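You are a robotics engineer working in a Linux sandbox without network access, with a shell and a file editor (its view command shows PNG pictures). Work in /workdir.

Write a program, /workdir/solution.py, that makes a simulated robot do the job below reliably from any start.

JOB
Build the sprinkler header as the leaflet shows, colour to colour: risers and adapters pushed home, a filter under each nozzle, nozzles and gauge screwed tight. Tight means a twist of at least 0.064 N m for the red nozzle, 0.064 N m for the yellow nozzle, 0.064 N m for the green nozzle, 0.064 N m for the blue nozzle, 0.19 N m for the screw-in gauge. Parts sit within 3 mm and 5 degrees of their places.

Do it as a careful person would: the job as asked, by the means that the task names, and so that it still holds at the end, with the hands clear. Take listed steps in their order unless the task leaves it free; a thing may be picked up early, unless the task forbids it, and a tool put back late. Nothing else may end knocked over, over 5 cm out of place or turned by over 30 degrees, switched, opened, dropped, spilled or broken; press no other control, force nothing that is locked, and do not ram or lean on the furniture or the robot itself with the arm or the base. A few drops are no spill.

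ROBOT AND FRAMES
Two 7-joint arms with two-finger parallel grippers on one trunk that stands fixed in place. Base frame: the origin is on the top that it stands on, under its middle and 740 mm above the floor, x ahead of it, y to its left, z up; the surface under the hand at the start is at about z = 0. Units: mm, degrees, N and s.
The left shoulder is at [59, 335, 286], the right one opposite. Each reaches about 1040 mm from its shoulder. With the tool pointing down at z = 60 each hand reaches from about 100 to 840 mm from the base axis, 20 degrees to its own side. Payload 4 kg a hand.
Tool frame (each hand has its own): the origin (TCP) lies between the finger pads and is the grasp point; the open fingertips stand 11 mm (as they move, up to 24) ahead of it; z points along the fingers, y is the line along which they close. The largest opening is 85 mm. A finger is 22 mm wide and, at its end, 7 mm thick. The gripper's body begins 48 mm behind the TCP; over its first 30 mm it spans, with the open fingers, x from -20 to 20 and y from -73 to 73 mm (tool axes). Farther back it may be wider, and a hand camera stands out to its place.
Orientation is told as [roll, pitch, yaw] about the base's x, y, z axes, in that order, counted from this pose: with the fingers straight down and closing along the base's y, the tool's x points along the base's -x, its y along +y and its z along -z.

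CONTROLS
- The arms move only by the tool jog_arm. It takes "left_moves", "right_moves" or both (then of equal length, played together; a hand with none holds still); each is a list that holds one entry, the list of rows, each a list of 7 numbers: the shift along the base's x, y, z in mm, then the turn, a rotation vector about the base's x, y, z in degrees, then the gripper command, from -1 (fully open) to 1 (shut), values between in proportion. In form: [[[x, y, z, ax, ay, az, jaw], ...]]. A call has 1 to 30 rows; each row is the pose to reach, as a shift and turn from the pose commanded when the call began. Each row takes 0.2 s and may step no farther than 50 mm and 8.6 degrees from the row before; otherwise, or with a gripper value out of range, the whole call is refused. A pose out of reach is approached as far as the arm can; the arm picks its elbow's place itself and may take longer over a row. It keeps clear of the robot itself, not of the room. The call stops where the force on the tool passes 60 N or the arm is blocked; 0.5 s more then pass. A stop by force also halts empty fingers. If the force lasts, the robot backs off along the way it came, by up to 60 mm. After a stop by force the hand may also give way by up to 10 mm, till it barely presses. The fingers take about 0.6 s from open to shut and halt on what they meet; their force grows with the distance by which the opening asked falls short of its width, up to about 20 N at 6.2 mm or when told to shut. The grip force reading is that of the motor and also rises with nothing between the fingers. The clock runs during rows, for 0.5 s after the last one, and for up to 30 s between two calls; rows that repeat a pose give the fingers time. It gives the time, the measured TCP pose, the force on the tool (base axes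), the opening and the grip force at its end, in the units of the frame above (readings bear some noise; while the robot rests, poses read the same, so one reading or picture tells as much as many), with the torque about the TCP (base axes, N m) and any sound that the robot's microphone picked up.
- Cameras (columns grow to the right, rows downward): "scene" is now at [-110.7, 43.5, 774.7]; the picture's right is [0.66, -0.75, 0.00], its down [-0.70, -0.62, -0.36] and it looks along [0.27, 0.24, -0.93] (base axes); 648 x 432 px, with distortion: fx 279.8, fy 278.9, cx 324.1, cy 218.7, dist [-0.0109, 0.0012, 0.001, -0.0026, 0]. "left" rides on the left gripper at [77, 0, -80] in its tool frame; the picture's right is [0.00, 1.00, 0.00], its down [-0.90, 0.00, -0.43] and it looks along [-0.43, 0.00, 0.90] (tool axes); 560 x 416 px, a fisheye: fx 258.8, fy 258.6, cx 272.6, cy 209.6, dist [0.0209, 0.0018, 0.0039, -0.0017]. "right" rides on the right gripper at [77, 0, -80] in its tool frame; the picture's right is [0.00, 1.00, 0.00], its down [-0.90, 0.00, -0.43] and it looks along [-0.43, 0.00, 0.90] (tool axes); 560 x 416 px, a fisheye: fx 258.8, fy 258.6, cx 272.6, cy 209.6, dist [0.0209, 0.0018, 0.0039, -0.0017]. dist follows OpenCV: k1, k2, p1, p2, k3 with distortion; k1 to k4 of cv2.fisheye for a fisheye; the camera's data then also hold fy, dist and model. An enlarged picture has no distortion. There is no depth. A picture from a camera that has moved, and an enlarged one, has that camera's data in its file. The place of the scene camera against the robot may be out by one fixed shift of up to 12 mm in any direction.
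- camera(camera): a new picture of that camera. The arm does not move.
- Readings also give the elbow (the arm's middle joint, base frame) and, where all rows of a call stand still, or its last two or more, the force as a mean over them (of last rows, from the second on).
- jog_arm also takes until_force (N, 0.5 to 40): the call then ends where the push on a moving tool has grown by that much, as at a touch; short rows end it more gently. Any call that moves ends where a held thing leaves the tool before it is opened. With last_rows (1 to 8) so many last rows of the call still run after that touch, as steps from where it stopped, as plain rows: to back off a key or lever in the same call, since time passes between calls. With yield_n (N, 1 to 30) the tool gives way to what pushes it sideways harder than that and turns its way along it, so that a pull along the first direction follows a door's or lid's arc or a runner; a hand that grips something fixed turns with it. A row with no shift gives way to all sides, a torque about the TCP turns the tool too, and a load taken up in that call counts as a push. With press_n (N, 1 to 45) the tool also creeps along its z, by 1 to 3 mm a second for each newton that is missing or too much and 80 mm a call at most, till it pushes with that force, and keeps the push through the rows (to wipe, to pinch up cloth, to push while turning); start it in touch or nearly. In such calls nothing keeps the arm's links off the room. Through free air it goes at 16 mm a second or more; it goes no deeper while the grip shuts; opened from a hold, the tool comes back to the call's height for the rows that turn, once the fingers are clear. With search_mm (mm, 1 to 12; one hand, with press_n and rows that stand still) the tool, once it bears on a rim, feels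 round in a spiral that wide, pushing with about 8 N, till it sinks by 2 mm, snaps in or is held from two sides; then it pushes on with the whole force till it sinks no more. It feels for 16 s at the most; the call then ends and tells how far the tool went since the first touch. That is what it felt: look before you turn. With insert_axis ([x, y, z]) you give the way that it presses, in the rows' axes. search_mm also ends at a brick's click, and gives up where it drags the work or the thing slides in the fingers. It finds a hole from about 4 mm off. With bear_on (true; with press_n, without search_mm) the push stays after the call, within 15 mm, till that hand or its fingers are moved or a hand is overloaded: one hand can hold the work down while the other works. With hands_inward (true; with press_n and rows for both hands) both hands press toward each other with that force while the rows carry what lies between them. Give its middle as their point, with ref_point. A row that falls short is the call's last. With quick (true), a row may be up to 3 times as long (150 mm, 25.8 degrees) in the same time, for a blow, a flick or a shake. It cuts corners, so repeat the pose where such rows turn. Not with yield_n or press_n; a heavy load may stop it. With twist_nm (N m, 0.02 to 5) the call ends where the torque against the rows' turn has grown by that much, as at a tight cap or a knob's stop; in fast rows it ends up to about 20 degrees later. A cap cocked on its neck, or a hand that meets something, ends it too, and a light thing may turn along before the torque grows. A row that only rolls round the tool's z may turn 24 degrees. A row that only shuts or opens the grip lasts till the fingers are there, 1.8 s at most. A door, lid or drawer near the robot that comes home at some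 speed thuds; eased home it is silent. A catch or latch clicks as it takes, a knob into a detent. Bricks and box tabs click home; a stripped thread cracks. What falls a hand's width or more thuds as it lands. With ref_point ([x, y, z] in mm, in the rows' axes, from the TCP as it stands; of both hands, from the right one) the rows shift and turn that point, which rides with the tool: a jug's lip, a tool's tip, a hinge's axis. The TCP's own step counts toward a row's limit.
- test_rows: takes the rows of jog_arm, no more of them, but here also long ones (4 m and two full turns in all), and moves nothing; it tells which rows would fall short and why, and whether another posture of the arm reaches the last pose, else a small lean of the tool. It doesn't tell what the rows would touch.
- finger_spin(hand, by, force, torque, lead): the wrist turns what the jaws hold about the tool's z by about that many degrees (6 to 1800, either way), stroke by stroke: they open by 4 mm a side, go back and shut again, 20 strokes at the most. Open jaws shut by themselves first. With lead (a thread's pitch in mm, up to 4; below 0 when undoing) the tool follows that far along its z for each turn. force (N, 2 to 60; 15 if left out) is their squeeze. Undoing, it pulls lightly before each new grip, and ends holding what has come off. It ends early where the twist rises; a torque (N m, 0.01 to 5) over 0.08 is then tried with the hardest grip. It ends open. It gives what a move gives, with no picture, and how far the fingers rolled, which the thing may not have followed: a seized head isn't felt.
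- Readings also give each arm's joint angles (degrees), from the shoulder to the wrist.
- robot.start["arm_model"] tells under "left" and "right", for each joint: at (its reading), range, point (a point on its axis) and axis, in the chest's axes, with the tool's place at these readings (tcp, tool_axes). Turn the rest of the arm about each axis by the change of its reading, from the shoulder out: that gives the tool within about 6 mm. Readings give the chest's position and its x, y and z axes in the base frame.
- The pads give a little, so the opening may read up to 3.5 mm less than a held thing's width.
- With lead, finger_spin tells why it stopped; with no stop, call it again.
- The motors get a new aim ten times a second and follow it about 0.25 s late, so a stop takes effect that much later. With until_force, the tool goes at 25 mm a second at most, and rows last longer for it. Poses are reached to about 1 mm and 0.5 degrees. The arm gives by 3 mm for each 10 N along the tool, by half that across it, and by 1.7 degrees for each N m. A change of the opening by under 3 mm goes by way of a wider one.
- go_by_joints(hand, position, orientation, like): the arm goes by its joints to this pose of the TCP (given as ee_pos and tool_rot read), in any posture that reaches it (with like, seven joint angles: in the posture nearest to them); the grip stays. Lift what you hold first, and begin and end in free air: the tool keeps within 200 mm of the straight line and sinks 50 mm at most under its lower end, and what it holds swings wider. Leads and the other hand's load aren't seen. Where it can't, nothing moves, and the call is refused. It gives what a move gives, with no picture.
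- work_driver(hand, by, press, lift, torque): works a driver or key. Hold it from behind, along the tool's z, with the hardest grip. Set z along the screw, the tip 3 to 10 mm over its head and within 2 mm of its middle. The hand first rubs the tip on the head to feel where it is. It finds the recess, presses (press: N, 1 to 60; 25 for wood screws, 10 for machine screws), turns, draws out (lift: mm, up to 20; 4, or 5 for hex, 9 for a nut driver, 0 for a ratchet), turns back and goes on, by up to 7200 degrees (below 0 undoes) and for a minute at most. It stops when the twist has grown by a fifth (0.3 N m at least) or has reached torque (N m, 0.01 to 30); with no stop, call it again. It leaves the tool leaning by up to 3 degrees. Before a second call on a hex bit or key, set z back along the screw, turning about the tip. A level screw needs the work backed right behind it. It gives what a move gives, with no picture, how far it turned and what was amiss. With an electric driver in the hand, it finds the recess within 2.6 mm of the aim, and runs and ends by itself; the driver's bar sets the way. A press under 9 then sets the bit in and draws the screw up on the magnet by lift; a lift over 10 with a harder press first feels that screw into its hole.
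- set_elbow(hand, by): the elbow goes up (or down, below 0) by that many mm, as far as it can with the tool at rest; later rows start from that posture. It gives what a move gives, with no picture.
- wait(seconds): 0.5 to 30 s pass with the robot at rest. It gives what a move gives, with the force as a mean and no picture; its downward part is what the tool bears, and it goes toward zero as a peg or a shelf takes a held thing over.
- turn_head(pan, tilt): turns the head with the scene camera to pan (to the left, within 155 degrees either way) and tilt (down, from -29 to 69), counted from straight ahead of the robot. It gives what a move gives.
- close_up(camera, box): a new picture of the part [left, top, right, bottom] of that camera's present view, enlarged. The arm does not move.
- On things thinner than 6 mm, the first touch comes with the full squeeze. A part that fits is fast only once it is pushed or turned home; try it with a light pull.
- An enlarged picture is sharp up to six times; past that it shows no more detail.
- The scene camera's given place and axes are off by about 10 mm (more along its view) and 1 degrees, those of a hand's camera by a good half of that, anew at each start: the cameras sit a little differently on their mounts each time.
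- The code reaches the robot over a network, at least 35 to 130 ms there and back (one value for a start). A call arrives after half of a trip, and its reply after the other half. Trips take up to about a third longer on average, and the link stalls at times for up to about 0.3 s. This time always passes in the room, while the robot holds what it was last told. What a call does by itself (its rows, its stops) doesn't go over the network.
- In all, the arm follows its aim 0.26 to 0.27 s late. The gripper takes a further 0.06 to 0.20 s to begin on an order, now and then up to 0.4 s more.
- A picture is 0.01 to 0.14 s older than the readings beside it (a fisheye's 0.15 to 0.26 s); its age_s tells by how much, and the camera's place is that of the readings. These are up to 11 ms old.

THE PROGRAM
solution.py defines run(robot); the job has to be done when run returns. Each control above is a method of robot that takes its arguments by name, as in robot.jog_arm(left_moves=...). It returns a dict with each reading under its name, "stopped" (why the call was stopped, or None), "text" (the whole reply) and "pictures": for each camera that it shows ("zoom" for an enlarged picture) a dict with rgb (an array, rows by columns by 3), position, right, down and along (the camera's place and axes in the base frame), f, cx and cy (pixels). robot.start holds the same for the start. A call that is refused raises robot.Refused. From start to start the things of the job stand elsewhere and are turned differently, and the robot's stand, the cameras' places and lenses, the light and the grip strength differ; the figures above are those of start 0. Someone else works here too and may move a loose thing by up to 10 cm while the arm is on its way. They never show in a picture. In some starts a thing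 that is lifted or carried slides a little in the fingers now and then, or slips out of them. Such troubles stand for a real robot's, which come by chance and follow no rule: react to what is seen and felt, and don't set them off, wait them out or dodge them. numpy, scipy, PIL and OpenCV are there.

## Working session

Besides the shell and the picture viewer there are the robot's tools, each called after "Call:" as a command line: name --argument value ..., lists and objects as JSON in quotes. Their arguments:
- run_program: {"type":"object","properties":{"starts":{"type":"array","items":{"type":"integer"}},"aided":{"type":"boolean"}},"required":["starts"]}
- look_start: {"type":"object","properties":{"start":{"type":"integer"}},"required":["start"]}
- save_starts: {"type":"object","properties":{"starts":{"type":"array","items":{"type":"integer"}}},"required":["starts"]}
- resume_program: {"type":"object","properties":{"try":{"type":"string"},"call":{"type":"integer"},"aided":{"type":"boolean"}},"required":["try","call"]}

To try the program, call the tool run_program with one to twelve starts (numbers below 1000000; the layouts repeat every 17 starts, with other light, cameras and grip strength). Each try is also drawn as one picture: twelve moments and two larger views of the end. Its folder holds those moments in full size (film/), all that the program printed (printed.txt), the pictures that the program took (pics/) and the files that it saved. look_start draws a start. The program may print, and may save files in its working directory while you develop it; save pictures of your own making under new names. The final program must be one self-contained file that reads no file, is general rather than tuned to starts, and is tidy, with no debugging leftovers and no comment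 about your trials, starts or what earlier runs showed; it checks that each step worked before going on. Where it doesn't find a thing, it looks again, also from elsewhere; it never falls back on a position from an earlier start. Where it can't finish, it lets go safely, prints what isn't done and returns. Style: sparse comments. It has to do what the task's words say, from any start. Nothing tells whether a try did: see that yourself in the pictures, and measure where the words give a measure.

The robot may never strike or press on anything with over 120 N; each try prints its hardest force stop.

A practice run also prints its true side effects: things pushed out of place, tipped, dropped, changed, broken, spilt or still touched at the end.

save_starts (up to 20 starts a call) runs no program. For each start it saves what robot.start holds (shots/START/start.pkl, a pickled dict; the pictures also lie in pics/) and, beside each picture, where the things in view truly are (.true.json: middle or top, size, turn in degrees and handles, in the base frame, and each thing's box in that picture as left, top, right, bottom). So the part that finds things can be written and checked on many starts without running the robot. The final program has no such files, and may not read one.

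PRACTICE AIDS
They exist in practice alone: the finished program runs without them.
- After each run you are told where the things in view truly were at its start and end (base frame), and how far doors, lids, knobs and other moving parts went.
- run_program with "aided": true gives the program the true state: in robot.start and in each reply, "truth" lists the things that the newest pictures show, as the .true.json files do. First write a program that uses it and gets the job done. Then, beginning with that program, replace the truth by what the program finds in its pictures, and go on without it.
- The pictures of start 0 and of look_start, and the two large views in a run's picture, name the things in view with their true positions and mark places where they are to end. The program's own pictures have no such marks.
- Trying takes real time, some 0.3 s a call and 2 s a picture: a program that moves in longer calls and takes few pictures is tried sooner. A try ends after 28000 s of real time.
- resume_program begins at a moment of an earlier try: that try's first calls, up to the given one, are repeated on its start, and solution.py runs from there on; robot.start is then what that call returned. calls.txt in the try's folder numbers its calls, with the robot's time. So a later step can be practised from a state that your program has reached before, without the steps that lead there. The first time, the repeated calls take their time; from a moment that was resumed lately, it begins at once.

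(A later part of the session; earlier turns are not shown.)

Call:
run_program --starts '[6]' --aided true

```text
start 6: the program ran to its end; ended at 1 s after 9 calls; force stops 0; side effects: none; picture: runs/002_start6/film.png
truly, at the start (base frame, mm): filter screen middle [184.0, -205.0, 27.0], turned -94.0 degrees; filter screen middle [180.0, -251.0, 27.0], turned -94.0 degrees; filter screen middle [230.0, -209.0, 27.0], turned -94.0 degrees; filter screen middle [226.0, -254.0, 27.0], turned -94.0 degrees; red-collared riser middle [274.0, 397.0, 43.0], turned -95.0 degrees; red spray adapter middle [110.0, 239.0, 24.0], turned -99.0 degrees; red nozzle middle [219.0, -92.0, 13.0], turned -126.0 degrees; yellow-collared riser middle [339.0, 451.0, 52.0], turned -95.0 degrees; yellow spray adapter middle [124.0, 98.0, 24.0], turned -92.0 degrees; yellow nozzle middle [214.0, 71.0, 13.0], turned -55.0 degrees; green-collared riser middle [279.0, 457.0, 61.0], turned -95.0 degrees; green spray adapter middle [80.0, 159.0, 24.0], turned -118.0 degrees; green nozzle middle [125.0, -148.0, 13.0], turned -101.0 degrees; blue-collared riser middle [334.0, 392.0, 70.0], turned -95.0 degrees; blue spray adapter middle [186.0, 174.0, 24.0], turned -70.0 degrees; blue nozzle middle [154.0, 45.0, 13.0], turned -60.0 degrees
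truly, at the end (base frame, mm): filter screen middle [184.0, -205.0, 27.0], turned -94.0 degrees; filter screen middle [180.0, -251.0, 27.0], turned -94.0 degrees; filter screen middle [230.0, -209.0, 27.0], turned -94.0 degrees; filter screen middle [226.0, -254.0, 27.0], turned -94.0 degrees; red-collared riser middle [274.0, 397.0, 43.0], turned -95.0 degrees; red spray adapter middle [110.0, 239.0, 24.0], turned -99.0 degrees; red nozzle middle [219.0, -92.0, 13.0], turned -126.0 degrees; yellow-collared riser middle [339.0, 451.0, 52.0], turned -95.0 degrees; yellow spray adapter middle [124.0, 98.0, 24.0], turned -92.0 degrees; yellow nozzle middle [214.0, 71.0, 13.0], turned -55.0 degrees; green-collared riser middle [279.0, 457.0, 61.0], turned -95.0 degrees; green spray adapter middle [80.0, 159.0, 24.0], turned -118.0 degrees; green nozzle middle [125.0, -148.0, 13.0], turned -101.0 degrees; blue-collared riser middle [334.0, 392.0, 70.0], turned -95.0 degrees; blue spray adapter middle [186.0, 174.0, 24.0], turned -70.0 degrees; blue nozzle middle [154.0, 45.0, 13.0], turned -60.0 degrees
  0.    ]), 'down': array([-0.9217, -0.0675, -0.382 ]), 'along': array([ 0.381 ,  0.0279, -0.9241]), 'f': 1665.2, 'cx': -252.0, 'cy': 238.8, 'age_s': 0.046, 'rgb': (436, 648, 3)}
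[{'name': 'filter screen', 'centre': [184.0, -205.0, 27.0], 'size': [14.0, 14.0, 30.0], 'yaw': -94.0, 'tilt': 0, 'foot_top_z': [12.0, 42.0]}, {'name': 'filter screen', 'centre': [180.0, -251.0, 27.0], 'size': [14.0, 14.0, 30.0], 'yaw': -94.0, 'tilt': 0, 'foot_top_z': [12.0, 42.0]}, {'name': 'filter screen', 'centre': [230.0, -209.0, 27.0], 'size': [14.0, 14.0, 30.0], 'yaw': -94.0, 'tilt': 0, 'foot_top_z': [12.0, 42.0]}, {'name': 'filter screen', 'centre': [226.0, -254.0, 27.0], 'size': [14.0, 14.0, 30.0], 'yaw': -94.0, 'tilt': 0, 'foot_top_z': [12.0, 42.0]}, {'name': 'red-collared riser', 'centre': [274.0, 397.0, 43.0], 'size': [27.0, 27.0, 65.0], 'yaw': -95.0, 'tilt': 0, 'foot_top_z': [10.0, 75.0]}, {'name': 'red spray adapter', 'centre': [110.0, 239.0, 24.0], 'size': [27.0, 27.0, 48.0], 'yaw': -99.0, 'tilt': 0, 'foot_top_z': [0.0, 48.0]}, {'name': 'red nozzle', 'centre': [219.0, -92.0, 13.0], 'size': [25.0, 25.0, 25.0], 'yaw': -126.0, 'tilt': 0, 'foot_top_z': [0.0, 25.0]}, {'name': 'yellow-collared riser', 'centre': [339.0, 451.0, 52.0], 'size': [27.0, 27.0, 83.0], 'yaw': -95.0, 'tilt': 0, 'foot_top_z': [10.0, 93.0]}, {'name': 'yellow spray adapter', 'centre': [124.0, 98.0, 24.0], 'size': [27.0, 27.0, 48.0], 'yaw': -92.0, 'tilt': 0, 'foot_top_z': [0.0, 48.0]}, {'name': 'yellow nozzle', 'centre': [214.0, 71.0, 13.0], 'size': [25.0, 25.0, 25.0], 'yaw': -55.0, 'tilt': 0, 'foot_top_z': [0.0, 25.0]}, {'name': 'green-collared riser', 'centre': [279.0, 457.0, 61.0], 'size': [27.0, 27.0, 101.0], 'yaw': -95.0, 'tilt': 0, 'foot_top_z': [10.0, 111.0]}, {'name': 'green spray adapter', 'centre': [80.0, 159.0, 24.0], 'size': [27.0, 27.0, 48.0], 'yaw': -118.0, 'tilt': 0, 'foot_top_z': [0.0, 48.0]}, {'name': 'green nozzle', 'centre': [125.0, -148.0, 13.0], 'size': [25.0, 25.0, 25.0],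 'yaw': -101.0, 'tilt': 0, 'foot_top_z': [0.0, 25.0]}, {'name': 'blue-collared riser', 'centre': [334.0, 392.0, 70.0], 'size': [27.0, 27.0, 119.0], 'yaw': -95.0, 'tilt': 0, 'foot_top_z': [10.0, 129.0]}, {'name': 'blue spray adapter', 'centre': [186.0, 174.0, 24.0], 'size': [27.0, 27.0, 48.0], 'yaw': -70.0, 'tilt': 0, 'foot_top_z': [0.0, 48.0]}, {'name': 'blue nozzle', 'centre': [154.0, 45.0, 13.0], 'size': [25.0, 25.0, 25.0], 'yaw': -60.0, 'tilt': 0, 'foot_top_z': [0.0, 25.0]}]
['Refused', '_answer', '_n', 'start']
```

```bash
cd /workdir; ls runs/002_start6 runs/002_start6/*/; cat runs/002_start6/printed.txt | head -40 | cut -c1-400; cat runs/002_start6/calls.txt; python3 - <<'E'
import cv2,glob,numpy as np,json
f=sorted(glob.glob('runs/002_start6/pics/*zoom.png'));print(f)
ims=[cv2.resize(cv2.imread(x),(648,432)) for x in f]
cv2.imwrite('/tmp/m.png',np.vstack([np.hstack(ims[r*3:r*3+3]) for r in range(3)]))
t=json.load(open(f'/workdir/shots/8/pics/000_scene.true.json'))['things']
print(t[-2:])
import collections
names=collections.Counter()
for x in glob.glob('shots/*/pics/*.true.json'):
    for t in json.load(open(x))['things']: 
        names[t['name']]+=1
        if not any(k in t['name'] for k in ('filter','riser','adapter','nozzle')): print(x,t)
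print(names)
E
```

```text
runs/002_start6:
calls.txt
film
film.png
pics
printed.txt
solution.py

runs/002_start6/film/:
00_0s.png
01_0s.png
02_0s.png
03_0s.png
04_0s.png
05_0s.png
06_1s.png
07_1s.png
08_1s.png
09_1s.png
10_1s.png
11_1s.png

runs/002_start6/pics/:
000_left.json
000_left.png
000_right.json
000_right.png
000_scene.json
000_scene.png
001_zoom.json
001_zoom.png
002_zoom.json
002_zoom.png
003_zoom.json
003_zoom.png
004_zoom.json
004_zoom.png
005_zoom.json
005_zoom.png
006_zoom.json
006_zoom.png
007_zoom.json
007_zoom.png
008_zoom.json
008_zoom.png
009_zoom.json
009_zoom.png
2.57 times; it has an f, cx and cy of its own
{'position': array([-92.3,   5. , 776.1]), 'right': array([ 0.073 , -0.9973,  0.    ]), 'down': array([-0.9217, -0.0675, -0.382 ]), 'along': array([ 0.381 ,  0.0279, -0.9241]), 'f': 790.6, 'cx': 241.7, 'cy': 552.8, 'age_s': 0.05, 'rgb': (436, 648, 3)}
[235, 35, 343, 107] {'position': array([-92.3,   5. , 776.1]), 'right': array([ 0.073 , -0.9973,  0.    ]), 'down': array([-0.9217, -0.0675, -0.382 ]), 'along': array([ 0.381 ,  0.0279, -0.9241]), 'f': 1838.6, 'cx': 532.4, 'cy': 1106.6, 'age_s': 0.04, 'rgb': (436, 648, 3)}
[340, 35, 448, 107] {'position': array([-92.3,   5. , 776.1]), 'right': array([ 0.073 , -0.9973,  0.    ]), 'down': array([-0.9217, -0.0675, -0.382 ]), 'along': array([ 0.381 ,  0.0279, -0.9241]), 'f': 1824.0, 'cx': -95.2, 'cy': 1101.8, 'age_s': 0.031, 'rgb': (436, 648, 3)}
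[380, 40, 488, 112] {'position': array([-92.3,   5. , 776.1]), 'right': array([ 0.073 , -0.9973,  0.    ]), 'down': array([-0.9217, -0.0675, -0.382 ]), 'along': array([ 0.381 ,  0.0279, -0.9241]), 'f': 1814.4, 'cx': -331.2, 'cy': 1068.6, 'age_s': 0.044, 'rgb': (436, 648, 3)}
[235, 95, 343, 167] {'position': array([-92.3,   5. , 776.1]), 'right': array([ 0.073 , -0.9973,  0.    ]), 'down': array([-0.9217, -0.0675, -0.382 ]), 'along': array([ 0.381 ,  0.0279, -0.9241]), 'f': 1845.0, 'cx': 533.4, 'cy': 746.3, 'age_s': 0.038, 'rgb': (436, 648, 3)}
[340, 95, 448, 167] {'position': array([-92.3,   5. , 776.1]), 'right': array([ 0.073 , -0.9973,  0.    ]), 'down': array([-0.9217, -0.0675, -0.382 ]), 'along': array([ 0.381 ,  0.0279, -0.9241]), 'f': 1830.9, 'cx': -95.1, 'cy': 743.7, 'age_s': 0.051, 'rgb': (436, 648, 3)}
[210, 170, 390, 290] {'position': array([-92.3,   5. , 776.1]), 'right': array([ 0.073 , -0.9973,  0.    ]), 'down': array([-0.9217, -0.0675, -0.382 ]), 'along': array([ 0.381 ,  0.0279, -0.9241]), 'f': 1107.7, 'cx': 410.0, 'cy': 177.4, 'age_s': 0.042, 'rgb': (436, 648, 3)}
[140, 120, 248, 210] {'position': array([-92.3,   5. , 776.1]), 'right': array([ 0.073 , -0.9973,  0.    ]), 'down': array([-0.9217, -0.0675, -0.382 ]), 'along': array([ 0.381 ,  0.0279, -0.9241]), 'f': 1482.6, 'cx': 950.4, 'cy': 478.4, 'age_s': 0.032, 'rgb': (436, 648, 3)}
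[385, 175, 475, 255] {'position': array([-92.3,   5. , 776.1]), 'right': array([ 0.073 , -0.9973,  0.    ]), 'down': array([-0.9217, -0.0675, -0.382 ]), 'along': array([ 0.381 ,  0.0279, -0.9241]), 'f': 1665.2, 'cx': -252.0, 'cy': 238.8, 'age_s': 0.046, 'rgb': (436, 648, 3)}
[{'name': 'filter screen', 'centre': [184.0, -205.0, 27.0], 'size': [14.0, 14.0, 30.0], 'yaw': -94.0, 'tilt': 0, 'foot_top_z': [12.0, 42.0]}, {'name': 'filter screen', 'centre': [180.0, -251.0, 27.0], 'size': [14.0, 14.0, 30.0], 'yaw': -94.0, 'tilt': 0, 'foot_top_z': [12.0, 42.0]}, {'name': 'filter screen', 'centre': [230.0, -209.0, 27.0], 'size': [14.0, 14.0, 30.0], 'yaw': -94.0, 'tilt': 0, 'foot
['Refused', '_answer', '_n', 'start']
1 0.1 s close_up
2 0.2 s close_up
3 0.3 s close_up
4 0.3 s close_up
5 0.4 s close_up
6 0.5 s close_up
7 0.6 s close_up
8 0.7 s close_up
9 0.7 s close_up
['runs/002_start6/pics/001_zoom.png', 'runs/002_start6/pics/002_zoom.png', 'runs/002_start6/pics/003_zoom.png', 'runs/002_start6/pics/004_zoom.png', 'runs/002_start6/pics/005_zoom.png', 'runs/002_start6/pics/006_zoom.png', 'runs/002_start6/pics/007_zoom.png', 'runs/002_start6/pics/008_zoom.png', 'runs/002_start6/pics/009_zoom.png']
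[{'name': 'screw-in gauge', 'centre': [339.0, -244.0, 42.0], 'size': [43.0, 43.0, 40.0], 'yaw': -103.0, 'tilt': 0, 'foot_top_z': [22.0, 62.0], 'box': [437, 186, 455, 203]}, {'name': 'header leaflet', 'centre': [533.0, 87.0, 141.0], 'size': [560.0, 203.0, 283.0], 'yaw': -85.0, 'tilt': 0, 'foot_top_z': [0.0, 283.0], 'box': [245, 36, 464, 167]}]
shots/8/pics/000_scene.true.json {'name': 'screw-in gauge', 'centre': [339.0, -244.0, 42.0], 'size': [43.0, 43.0, 40.0], 'yaw': -103.0, 'tilt': 0, 'foot_top_z': [22.0, 62.0], 'box': [437, 186, 455, 203]}
shots/8/pics/000_scene.true.json {'name': 'header leaflet', 'centre': [533.0, 87.0, 141.0], 'size': [560.0, 203.0, 283.0], 'yaw': -85.0, 'tilt': 0, 'foot_top_z': [0.0, 283.0], 'box': [245, 36, 464, 167]}
shots/8/pics/000_right.true.json {'name': 'screw-in gauge', 'centre': [339.0, -244.0, 42.0], 'size': [43.0, 43.0, 40.0], 'yaw': -103.0, 'tilt': 0, 'foot_top_z': [22.0, 62.0], 'box': [408, -6, 459, 44]}
shots/8/pics/000_right.true.json {'name': 'header leaflet', 'centre': [533.0, 87.0, 141.0], 'size': [560.0, 203.0, 283.0], 'yaw': -85.0, 'tilt': 0, 'foot_top_z': [0.0, 283.0], 'box': [407, 76, 568, 359]}
shots/8/pics/000_left.true.json {'name': 'screw-in gauge', 'centre': [339.0, -244.0, 42.0], 'size': [43.0, 43.0, 40.0], 'yaw': -103.0, 'tilt': 0, 'foot_top_z': [22.0, 62.0], 'box': [54, 8, 100, 56]}
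shots/8/pics/000_left.true.json {'name': 'header leaflet', 'centre': [533.0, 87.0, 141.0], 'size': [560.0, 203.0, 283.0], 'yaw': -85.0, 'tilt': 0, 'foot_top_z': [0.0, 283.0], 'box': [27, 96, 568, 315]}
Counter({'filter screen': 204, 'red spray adapter': 51, 'red nozzle': 51, 'yellow-collared riser': 51, 'yellow spray adapter': 51, 'yellow nozzle': 51, 'green spray adapter': 51, 'green nozzle': 51, 'blue-collared riser': 51, 'blue spray adapter': 51, 'blue nozzle': 51, 'red-collared riser': 48, 'green-collared riser': 48, 'screw-in gauge': 3, 'header leaflet': 3})
```

View /tmp/m.png

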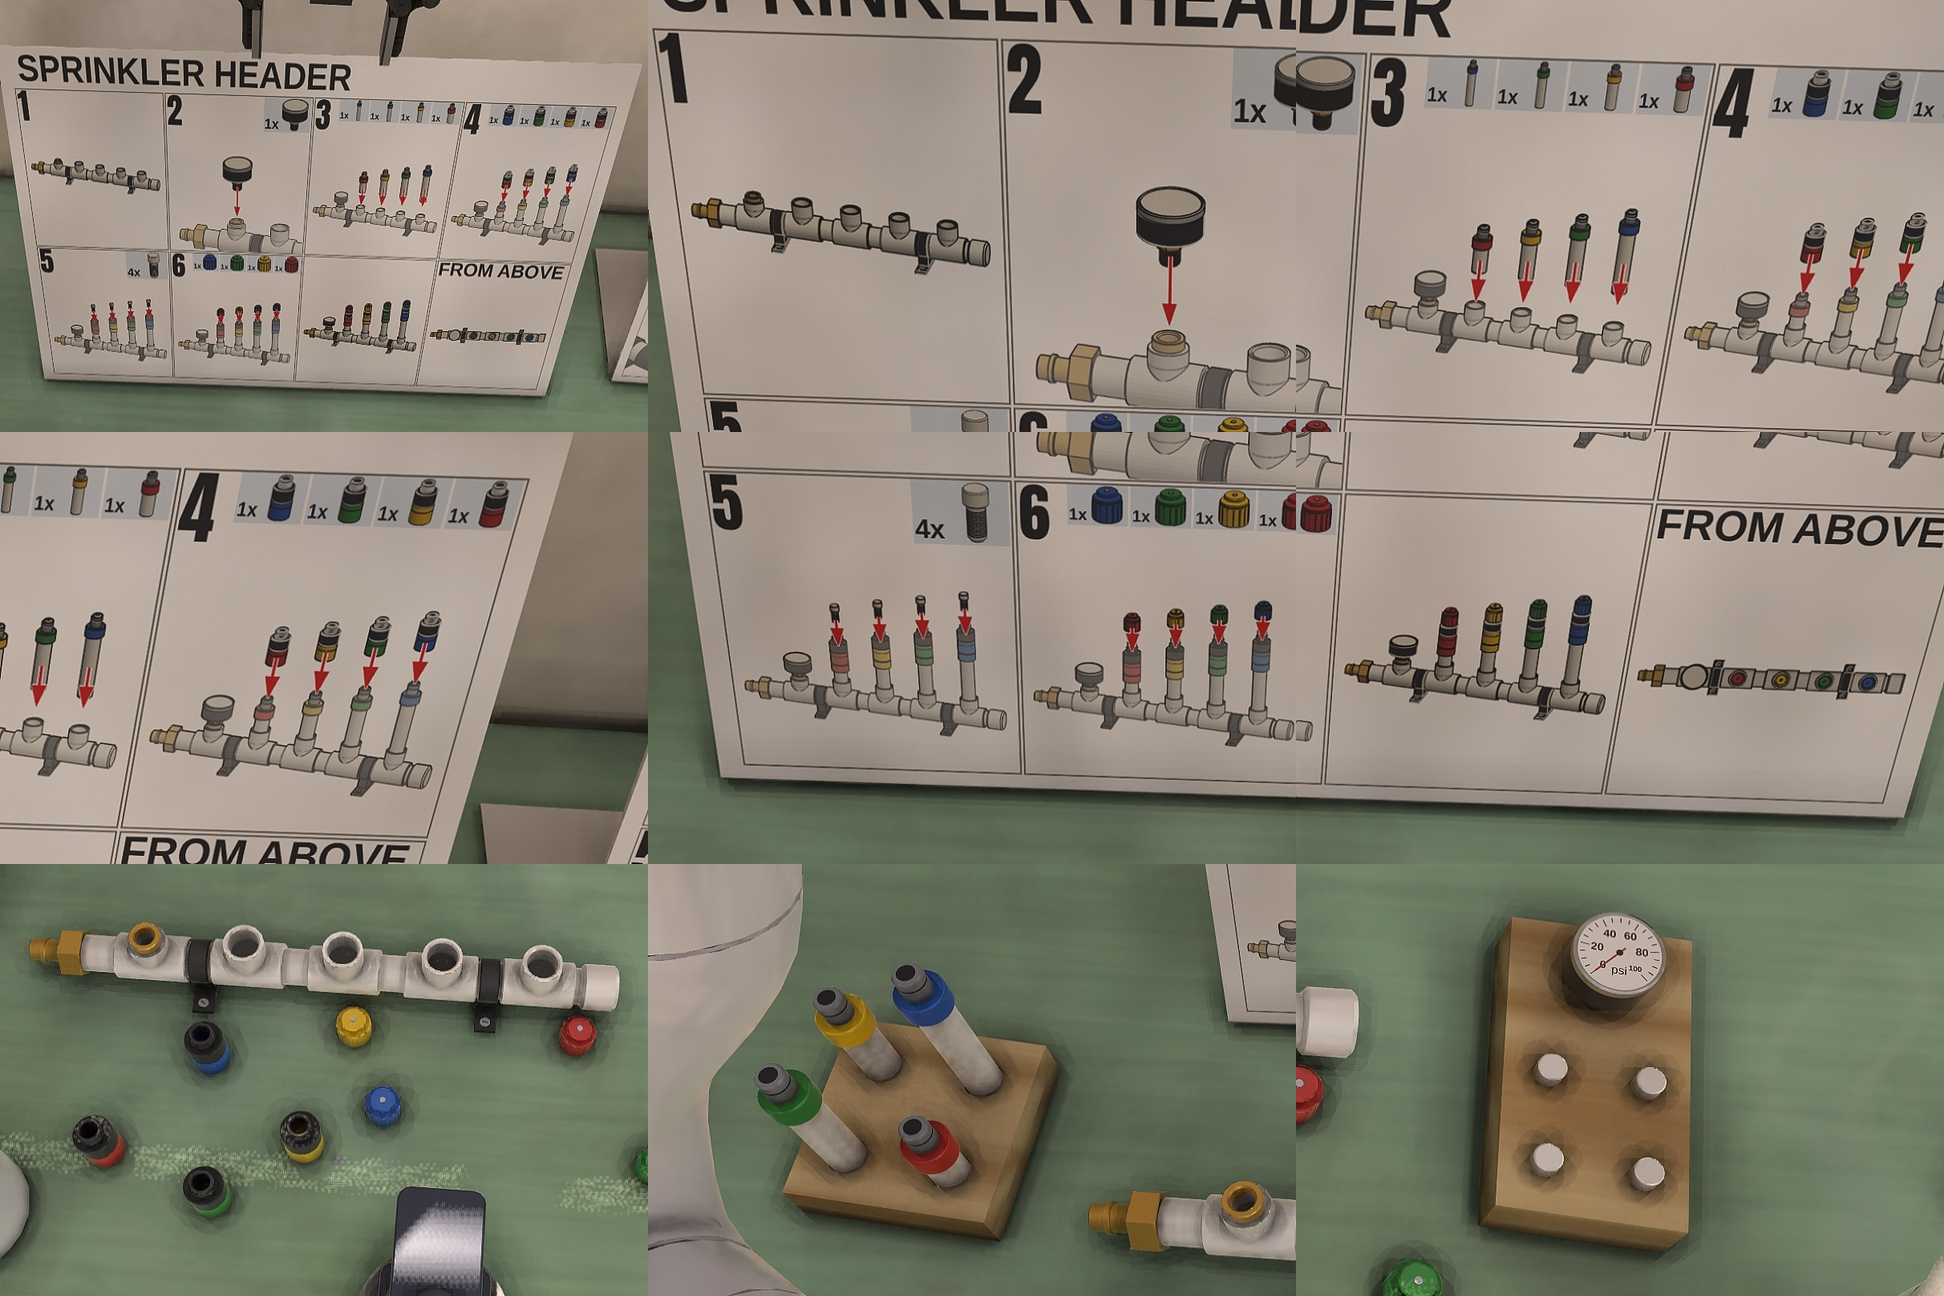

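View /workdir/runs/002_start6/film.png

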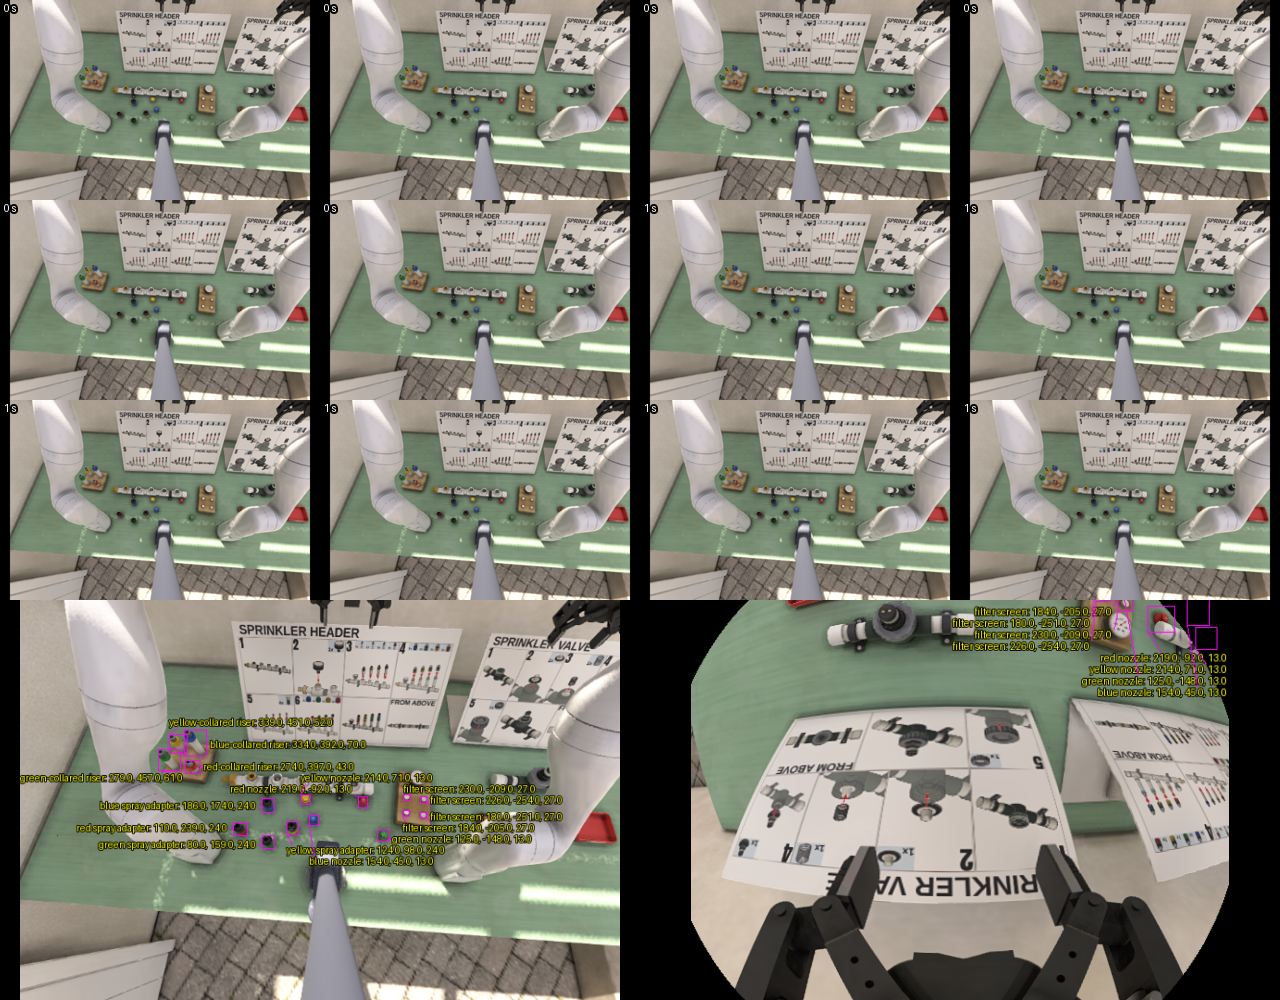

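```bash
mkdir -p /workdir/dev; cd /workdir; cat > solution.py <<'E'
import numpy as np, pickle, time, os
from scipy.spatial.transform import Rotation as Ro
LOG=[]
def keep(r):
    LOG.append(r); return r
def run(robot):
    print(os.getcwd(), os.listdir('.'))
    s=keep(robot.start)
    st={'r':s}
    def move(h,p,rpy,jaw=-1):
        r=st['r']
        p0=np.array(r[h+'_ee_pos']); R0=Ro.from_euler('xyz',r[h+'_tool_rot'],degrees=True)
        d=np.array(p)-p0; w=(Ro.from_euler('xyz',rpy,degrees=True)*R0.inv()).as_rotvec(degrees=True)
        n=int(max(np.linalg.norm(d)/40,np.linalg.norm(w)/8))+1
        rows=[[*(d*(i+1)/n),*(w*(i+1)/n),jaw] for i in range(n)]
        rows=[[float(x) for x in q] for q in rows]
        t=robot.test_rows(**{h+'_moves':[rows]})
        print('TEST',{k:v for k,v in t.items() if k!='truth'})
        t0=time.time()
        r=st['r']=keep(robot.jog_arm(**{h+'_moves':[rows]}))
        print(p,rpy,'->',r[h+'_ee_pos'],r[h+'_tool_rot'],r[h+'_joint angles'],r['time'],r['stopped'],list(r.get('pictures',{})),time.time()-t0)
        return r
    r=robot.close_up(camera='scene', box=[210,180,390,220])
    print(r['truth'])
    r=move('left',[330,30,250],[0,0,0]); print(r['text'], list(r))
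    for p,o in [([300,30,200],[0,0,0]),([300,30,120],[0,0,0]),([280,30,120],[0,0,50]),([280,30,120],[0,0,-50]),([260,30,150],[0,20,0]),([260,30,150],[20,0,0]),([260,30,150],[-15,-15,0]),([260,30,90],[0,0,0])]:
        move('left',p,o)
        t0=time.time()
        r=keep(robot.camera(camera='left')); print('cam',time.time()-t0,r['text'],list(r))
        r=keep(robot.close_up(camera='left',box=[180,100,380,250]))
    print(r['truth'])
    pickle.dump(LOG,open('log.pkl','wb'))
E
```

```text
(no output)
```

Call:
run_program --starts '[6]' --aided true

```text
start 6: the program ran to its end; ended at 17 s after 35 calls; force stops 0; side effects: none; picture: runs/003_start6/film.png
truly, at the start (base frame, mm): filter screen middle [184.0, -205.0, 27.0], turned -94.0 degrees; filter screen middle [180.0, -251.0, 27.0], turned -94.0 degrees; filter screen middle [230.0, -209.0, 27.0], turned -94.0 degrees; filter screen middle [226.0, -254.0, 27.0], turned -94.0 degrees; red-collared riser middle [274.0, 397.0, 43.0], turned -95.0 degrees; red spray adapter middle [110.0, 239.0, 24.0], turned -99.0 degrees; red nozzle middle [219.0, -92.0, 13.0], turned -126.0 degrees; yellow-collared riser middle [339.0, 451.0, 52.0], turned -95.0 degrees; yellow spray adapter middle [124.0, 98.0, 24.0], turned -92.0 degrees; yellow nozzle middle [214.0, 71.0, 13.0], turned -55.0 degrees; green-collared riser middle [279.0, 457.0, 61.0], turned -95.0 degrees; green spray adapter middle [80.0, 159.0, 24.0], turned -118.0 degrees; green nozzle middle [125.0, -148.0, 13.0], turned -101.0 degrees; blue-collared riser middle [334.0, 392.0, 70.0], turned -95.0 degrees; blue spray adapter middle [186.0, 174.0, 24.0], turned -70.0 degrees; blue nozzle middle [154.0, 45.0, 13.0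], turned -60.0 degrees
truly, at the end (base frame, mm): filter screen middle [184.0, -205.0, 27.0], turned -94.0 degrees; filter screen middle [180.0, -251.0, 27.0], turned -94.0 degrees; filter screen middle [230.0, -209.0, 27.0], turned -94.0 degrees; filter screen middle [226.0, -254.0, 27.0], turned -94.0 degrees; red-collared riser middle [274.0, 397.0, 43.0], turned -95.0 degrees; red spray adapter middle [110.0, 239.0, 24.0], turned -99.0 degrees; red nozzle middle [219.0, -92.0, 13.0], turned -126.0 degrees; yellow-collared riser middle [339.0, 451.0, 52.0], turned -95.0 degrees; yellow spray adapter middle [124.0, 98.0, 24.0], turned -92.0 degrees; yellow nozzle middle [214.0, 71.0, 13.0], turned -55.0 degrees; green-collared riser middle [279.0, 457.0, 61.0], turned -95.0 degrees; green spray adapter middle [80.0, 159.0, 24.0], turned -118.0 degrees; green nozzle middle [125.0, -148.0, 13.0], turned -101.0 degrees; blue-collared riser middle [334.0, 392.0, 70.0], turned -95.0 degrees; blue spray adapter middle [186.0, 174.0, 24.0], turned -70.0 degrees; blue nozzle middle [154.0, 45.0, 13.0], turned -60.0 degrees
60, 30, 90] [0, 0, 0] -> [260.3, 30.0, 90.1] [0.2, 0.1, 0.4] [42.0, 28.3, -19.0, 119.4, 15.7, 34.9, 107.8] 16.9 None [] 0.9645757675170898
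cam 1.078514575958252 taken ['stopped', 'text', 'taken', 'truth', 'pictures']
[{'name': 'filter screen', 'centre': [184.0, -205.0, 27.0], 'size': [14.0, 14.0, 30.0], 'yaw': -94.0, 'tilt': 0, 'foot_top_z': [12.0, 42.0]}, {'name': 'filter screen', 'centre': [180.0, -251.0, 27.0], 'size': [14.0, 14.0, 30.0], 'yaw': -94.0, 'tilt': 0, 'foot_top_z': [12.0, 42.0]}, {'name': 'filter screen', 'centre': [230.0, -209.0, 27.0], 'size': [14.0, 14.0, 30.0], 'yaw': -94.0, 'tilt': 0, 'foot_top_z': [12.0, 42.0]}, {'name': 'filter screen', 'centre': [226.0, -254.0, 27.0], 'size': [14.0, 14.0, 30.0], 'yaw': -94.0, 'tilt': 0, 'foot_top_z': [12.0, 42.0]}, {'name': 'red-collared riser', 'centre': [274.0, 397.0, 43.0], 'size': [27.0, 27.0, 65.0], 'yaw': -95.0, 'tilt': 0, 'foot_top_z': [10.0, 75.0]}, {'name': 'red spray adapter', 'centre': [110.0, 239.0, 24.0], 'size': [27.0, 27.0, 48.0], 'yaw': -99.0, 'tilt': 0, 'foot_top_z': [0.0, 48.0]}, {'name': 'red nozzle', 'centre': [219.0, -92.0, 13.0], 'size': [25.0, 25.0, 25.0], 'yaw': -126.0, 'tilt': 0, 'foot_top_z': [0.0, 25.0]}, {'name': 'yellow-collared riser', 'centre': [339.0, 451.0, 52.0], 'size': [27.0, 27.0, 83.0], 'yaw': -95.0, 'tilt': 0, 'foot_top_z': [10.0, 93.0]}, {'name': 'yellow spray adapter', 'centre': [124.0, 98.0, 24.0], 'size': [27.0, 27.0, 48.0], 'yaw': -92.0, 'tilt': 0, 'foot_top_z': [0.0, 48.0]}, {'name': 'yellow nozzle', 'centre': [214.0, 71.0, 13.0], 'size': [25.0, 25.0, 25.0], 'yaw': -55.0, 'tilt': 0, 'foot_top_z': [0.0, 25.0]}, {'name': 'green-collared riser', 'centre': [279.0, 457.0, 61.0], 'size': [27.0, 27.0, 101.0], 'yaw': -95.0, 'tilt': 0, 'foot_top_z': [10.0, 111.0]}, {'name': 'green spray adapter', 'centre': [80.0, 159.0, 24.0], 'size': [27.0, 27.0, 48.0], 'yaw': -118.0, 'tilt': 0, 'foot_top_z': [0.0, 48.0]}, {'name':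 'green nozzle', 'centre': [125.0, -148.0, 13.0], 'size': [25.0, 25.0, 25.0], 'yaw': -101.0, 'tilt': 0, 'foot_top_z': [0.0, 25.0]}, {'name': 'blue-collared riser', 'centre': [334.0, 392.0, 70.0], 'size': [27.0, 27.0, 119.0], 'yaw': -95.0, 'tilt': 0, 'foot_top_z': [10.0, 129.0]}, {'name': 'blue spray adapter', 'centre': [186.0, 174.0, 24.0], 'size': [27.0, 27.0, 48.0], 'yaw': -70.0, 'tilt': 0, 'foot_top_z': [0.0, 48.0]}, {'name': 'blue nozzle', 'centre': [154.0, 45.0, 13.0], 'size': [25.0, 25.0, 25.0], 'yaw': -60.0, 'tilt': 0, 'foot_top_z': [0.0, 25.0]}]
```

```bash
cd /workdir; d=$(ls -d runs/* | tail -1); ls $d; cut -c1-1500 $d/printed.txt | head -90
```

```text
calls.txt
film
film.png
log.pkl
pics
printed.txt
solution.py
/workdir/runs/003_start6 ['.link', 'solution.py', 'printed.txt', 'pics']
[{'name': 'filter screen', 'centre': [184.0, -205.0, 27.0], 'size': [14.0, 14.0, 30.0], 'yaw': -94.0, 'tilt': 0, 'foot_top_z': [12.0, 42.0]}, {'name': 'filter screen', 'centre': [180.0, -251.0, 27.0], 'size': [14.0, 14.0, 30.0], 'yaw': -94.0, 'tilt': 0, 'foot_top_z': [12.0, 42.0]}, {'name': 'filter screen', 'centre': [230.0, -209.0, 27.0], 'size': [14.0, 14.0, 30.0], 'yaw': -94.0, 'tilt': 0, 'foot_top_z': [12.0, 42.0]}, {'name': 'filter screen', 'centre': [226.0, -254.0, 27.0], 'size': [14.0, 14.0, 30.0], 'yaw': -94.0, 'tilt': 0, 'foot_top_z': [12.0, 42.0]}, {'name': 'red-collared riser', 'centre': [274.0, 397.0, 43.0], 'size': [27.0, 27.0, 65.0], 'yaw': -95.0, 'tilt': 0, 'foot_top_z': [10.0, 75.0]}, {'name': 'red spray adapter', 'centre': [110.0, 239.0, 24.0], 'size': [27.0, 27.0, 48.0], 'yaw': -99.0, 'tilt': 0, 'foot_top_z': [0.0, 48.0]}, {'name': 'red nozzle', 'centre': [219.0, -92.0, 13.0], 'size': [25.0, 25.0, 25.0], 'yaw': -126.0, 'tilt': 0, 'foot_top_z': [0.0, 25.0]}, {'name':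 'yellow-collared riser', 'centre': [339.0, 451.0, 52.0], 'size': [27.0, 27.0, 83.0], 'yaw': -95.0, 'tilt': 0, 'foot_top_z': [10.0, 93.0]}, {'name': 'yellow spray adapter', 'centre': [124.0, 98.0, 24.0], 'size': [27.0, 27.0, 48.0], 'yaw': -92.0, 'tilt': 0, 'foot_top_z': [0.0, 48.0]}, {'name': 'yellow nozzle', 'centre': [214.0, 71.0, 13.0], 'size': [25.0, 25.0, 25.0], 'yaw': -55.0, 'tilt': 0, 'foot_top_z': [0.0, 25.0]}, {'name': 'green-collared riser', 'centre': [279.0, 457.0, 61.0], 'size': [27.0,
TEST {'stopped': None, 'text': 'every row is in reach', 'every row is in reach': '', 'pictures': {}}
[330, 30, 250] [0, 0, 0] -> [331.3, 29.9, 250.1] [0.0, -0.1, 0.0] [35.9, 17.2, -15.6, 97.7, 5.1, 65.7, 127.2] 1.9 None [] 0.8848950862884521
time: 1.9
left_ee_pos: [331.3, 29.9, 250.1]
left_tool_rot: [0.0, -0.1, 0.0]
left_ft_force: [-0.9, 0.2, -0.6]
left_torque: [0.01, 0.0, -0.03]
left_finger_gap: 85.6
left_grasp_force: 0.1
left_joint angles: [35.9, 17.2, -15.6, 97.7, 5.1, 65.7, 127.2]
left_elbow: [162.5, 263.8, 688.7]
right_ee_pos: [498.2, -498.6, 330.7]
right_tool_rot: [0.0, 0.0, 0.0]
right_ft_force: [-0.4, -0.3, -0.7]
right_torque: [0.05, 0.01, -0.02]
right_finger_gap: 84.9
right_grasp_force: 0.0
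right_joint angles: [9.5, 26.4, 50.4, 76.0, -20.1, 86.7, -141.0]
right_elbow: [251.4, -305.2, 659.8]
left joints allow a turn about the tool's z of: [110.0, -360.0]
chest position: [-0.1, 0.1, 285.8]
chest axes: [[1.0, 0.0, 0.0], [0.0, 1.0, 0.0], [0.0, 0.0, 1.0]]
head pan, tilt: [4.2, 67.5] ['stopped', 'text', 'time', 'left_ee_pos', 'left_tool_rot', 'left_ft_force', 'left_torque', 'left_finger_gap', 'left_grasp_force', 'left_joint angles', 'left_elbow', 'right_ee_pos', 'right_tool_rot', 'right_ft_force', 'right_torque', 'right_finger_gap', 'right_grasp_force', 'right_joint angles', 'right_elbow', "left joints allow a turn about the tool's z of", 'chest position', 'chest axes', 'head pan, tilt', 'truth', 'pictures']
TEST {'stopped': None, 'text': 'every row is in reach', 'every row is in reach': '', 'pictures': {}}
[300, 30, 200] [0, 0, 0] -> [299.2, 29.1, 199.6] [0.1, 0.0, 0.0] [38.6, 18.4, -16.5, 106.7, 6.3, 55.8, 122.1] 3.0 None [] 0.5168311595916748
cam 1.0715672969818115 taken ['stopped', 'text', 'taken', 'truth', 'pictures']
TEST {'stopped': None, 'text': 'every row is in reach', 'every row is in reach': '', 'pictures': {}}
[300, 30, 120] [0, 0, 0] -> [298.7, 30.6, 120.7] [0.1, 0.1, 0.0] [41.2, 25.8, -13.4, 113.7, 8.7, 41.5, 120.1] 4.2 None [] 0.7409365177154541
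cam 1.0231654644012451 taken ['stopped', 'text', 'taken', 'truth', 'pictures']
TEST {'stopped': None, 'text': 'every row is in reach', 'every row is in reach': '', 'pictures': {}}
[280, 30, 120] [0, 0, 50] -> [280.9, 30.2, 119.9] [-0.1, 0.0, 50.0] [52.3, 23.9, -1.5, 116.2, 1.0, 39.8, 75.6] 6.4 None [] 1.1539337635040283
cam 1.4733166694641113 taken ['stopped', 'text', 'taken', 'truth', 'pictures']
TEST {'stopped': None, 'text': 'every row is in reach', 'every row is in reach': '', 'pictures': {}}
[280, 30, 120] [0, 0, -50] -> [280.1, 30.1, 118.4] [0.0, -0.1, -50.0] [32.9, 27.1, -27.9, 115.6, 18.8, 41.5, 157.6] 9.8 None [] 2.1747236251831055
cam 1.0987975597381592 taken ['stopped', 'text', 'taken', 'truth', 'pictures']
TEST {'stopped': None, 'text': 'every row is in reach', 'every row is in reach': '', 'pictures': {}}
[260, 30, 150] [0, 20, 0] -> [259.5, 29.5, 151.0] [-0.1, 20.1, 0.2] [29.2, 30.3, -21.6, 104.3, -5.2, 60.5, 133.6] 12.0 None [] 1.0037872791290283
cam 1.3752686977386475 taken ['stopped', 'text', 'taken', 'truth', 'pictures']
TEST {'stopped': None, 'text': 'every row is in reach', 'every row is in reach': '', 'pictures': {}}
[260, 30, 150] [20, 0, 0] -> [260.6, 30.2, 150.6] [20.0, 0.0, -0.3] [54.6, 31.6, -13.3, 99.9, 15.7, 68.7, 105.0] 13.6 None [] 0.79958176612854
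cam 1.022517442703247 taken ['stopped', 'text', 'taken', 'truth', 'pictures']
TEST {'stopped': None, 'text': 'every row is in reach', 'every row is in reach': '', 'pictures': {}}
[260, 30, 150] [-15, -15, 0] -> [259.3, 30.3, 149.7] [-15.2, -15.1, -0.1] [52.4, 10.8, -9.4, 135.6, 29.0, 14.9, 94.0] 15.5 None [] 0.9275820255279541
cam 1.1276123523712158 taken ['stopped', 'text', 'taken', 'truth', 'pictures']
TEST {'stopped': None, 'text': 'every row is in reach', 'every row is in reach': '', 'pictures': {}}
[260, 30, 90] [0, 0, 0] -> [260.3, 30.0, 90.1] [0.2, 0.1, 0.4] [42.0, 28.3, -19.0, 119.4, 15.7, 34.9, 107.8] 16.9 None [] 0.9645757675170898
cam 1.078514575958252 taken ['stopped', 'text', 'taken', 'truth', 'pictures']
[{'name': 'filter screen', 'centre': [184.0, -205.0, 27.0], 'size': [14.0, 14.0, 30.0], 'yaw': -94.0, 'tilt': 0, 'foot_top_z': [12.0, 42.0]}, {'name': 'filter screen', 'centre': [180.0, -251.0, 27.0], 'size': [14.0, 14.0, 30.0], 'yaw': -94.0, 'tilt': 0, 'foot_top_z': [12.0, 42.0]}, {'name': 'filter screen', 'centre': [230.0, -209.0, 27.0], 'size': [14.0, 14.0, 30.0], 'yaw': -94.0, 'tilt': 0, 'foot_top_z': [12.0, 42.0]}, {'name': 'filter screen', 'centre': [226.0, -254.0, 27.0], 'size': [14.0, 14.0, 30.0], 'yaw': -94.0, 'tilt': 0, 'foot_top_z': [12.0, 42.0]}, {'name': 'red-collared riser', 'centre': [274.0, 397.0, 43.0], 'size': [27.0, 27.0, 65.0], 'yaw': -95.0, 'tilt': 0, 'foot_top_z': [10.0, 75.0]}, {'name': 'red spray adapter', 'centre': [110.0, 239.0, 24.0], 'size': [27.0, 27.0, 48.0], 'yaw': -99.0, 'tilt': 0, 'foot_top_z': [0.0, 48.0]}, {'name': 'red nozzle', 'centre': [219.0, -92.0, 13.0], 'size': [25.0, 25.0, 25.0], 'yaw': -126.0, 'tilt': 0, 'foot_top_z': [0.0, 25.0]}, {'name': 'yellow-collared riser', 'centre': [339.0, 451.0, 52.0], 'size': [27.0, 27.0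, 83.0], 'yaw': -95.0, 'tilt': 0, 'foot_top_z': [10.0, 93.0]}, {'name': 'yellow spray adapter', 'centre': [124.0, 98.0, 24.0], 'size': [27.0, 27.0, 48.0], 'yaw': -92.0, 'tilt': 0, 'foot_top_z': [0.0, 48.0]}, {'name': 'yellow nozzle', 'centre': [214.0, 71.0, 13.0], 'size': [25.0, 25.0, 25.0], 'yaw': -55.0, 'tilt': 0, 'foot_top_z': [0.0, 25.0]}, {'name': 'green-collared riser', 'centre': [279.0, 457.0, 61.0], 'size': [27.0,
```

```bash
cd /workdir; cat > dev/mont.py <<'E'
import sys,cv2,numpy as np
def mont(files,cols,out='/tmp/m.png',w=None):
    ims=[cv2.imread(f) if isinstance(f,str) else f for f in files]
    W=w or max(i.shape[1] for i in ims)
    ims=[cv2.resize(i,(W,int(i.shape[0]*W/i.shape[1])),interpolation=cv2.INTER_AREA) if i.shape[1]!=W else i for i in ims]
    H=max(i.shape[0] for i in ims)
    ims=[cv2.copyMakeBorder(i,0,H-i.shape[0],0,0,0) for i in ims]
    for i,f in zip(ims,files):
        if isinstance(f,str): cv2.putText(i,f.split('/')[-1][:-4],(3,12),0,0.45,(255,0,255),1)
    while len(ims)%cols: ims.append(ims[0]*0)
    cv2.imwrite(out,np.vstack([np.hstack(ims[r:r+cols]) for r in range(0,len(ims),cols)]))
if __name__=='__main__':
    mont(sys.argv[3:],int(sys.argv[1]),w=int(sys.argv[2]) or None)
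E
python3 dev/mont.py 4 0 $(ls runs/003_start6/pics/0*_left.png runs/003_start6/pics/0*zoom.png | sort | tail -16 | head -12); cat runs/003_start6/pics/*zoom.json | tail -c 500; cat runs/003_start6/pics/*left.json | tail -c 300
```

```text
0.9021, -0.1537, 0.4033], "along": [0.4315, 0.3062, -0.8486], "f": 648.4, "cx": 256.7, "cy": 380.5, "age_s": 0.171}{"position": [165.4, 50.8, 203.4], "right": [0.0704, 0.9652, -0.2521], "down": [0.7645, 0.1101, 0.635], "along": [0.6407, -0.2375, -0.7301], "f": 648.4, "cx": 256.7, "cy": 380.5, "age_s": 0.164}{"position": [183.5, 28.1, 169.4], "right": [-0.0057, 1.0, 0.0031], "down": [0.9036, 0.0038, 0.4282], "along": [0.4282, 0.0053, -0.9037], "f": 648.4, "cx": 256.7, "cy": 380.5, "age_s": 0.157}"model": "fisheye", "age_s": 0.16}{"position": [183.5, 28.1, 169.4], "right": [-0.0058, 1.0, 0.0032], "down": [0.9037, 0.0039, 0.4281], "along": [0.428, 0.0054, -0.9037], "f": 258.8, "cx": 272.6, "cy": 209.6, "fy": 258.6, "dist": [0.0209, 0.0018, 0.0039, -0.0017], "model": "fisheye", "age_s": 0.177}
```

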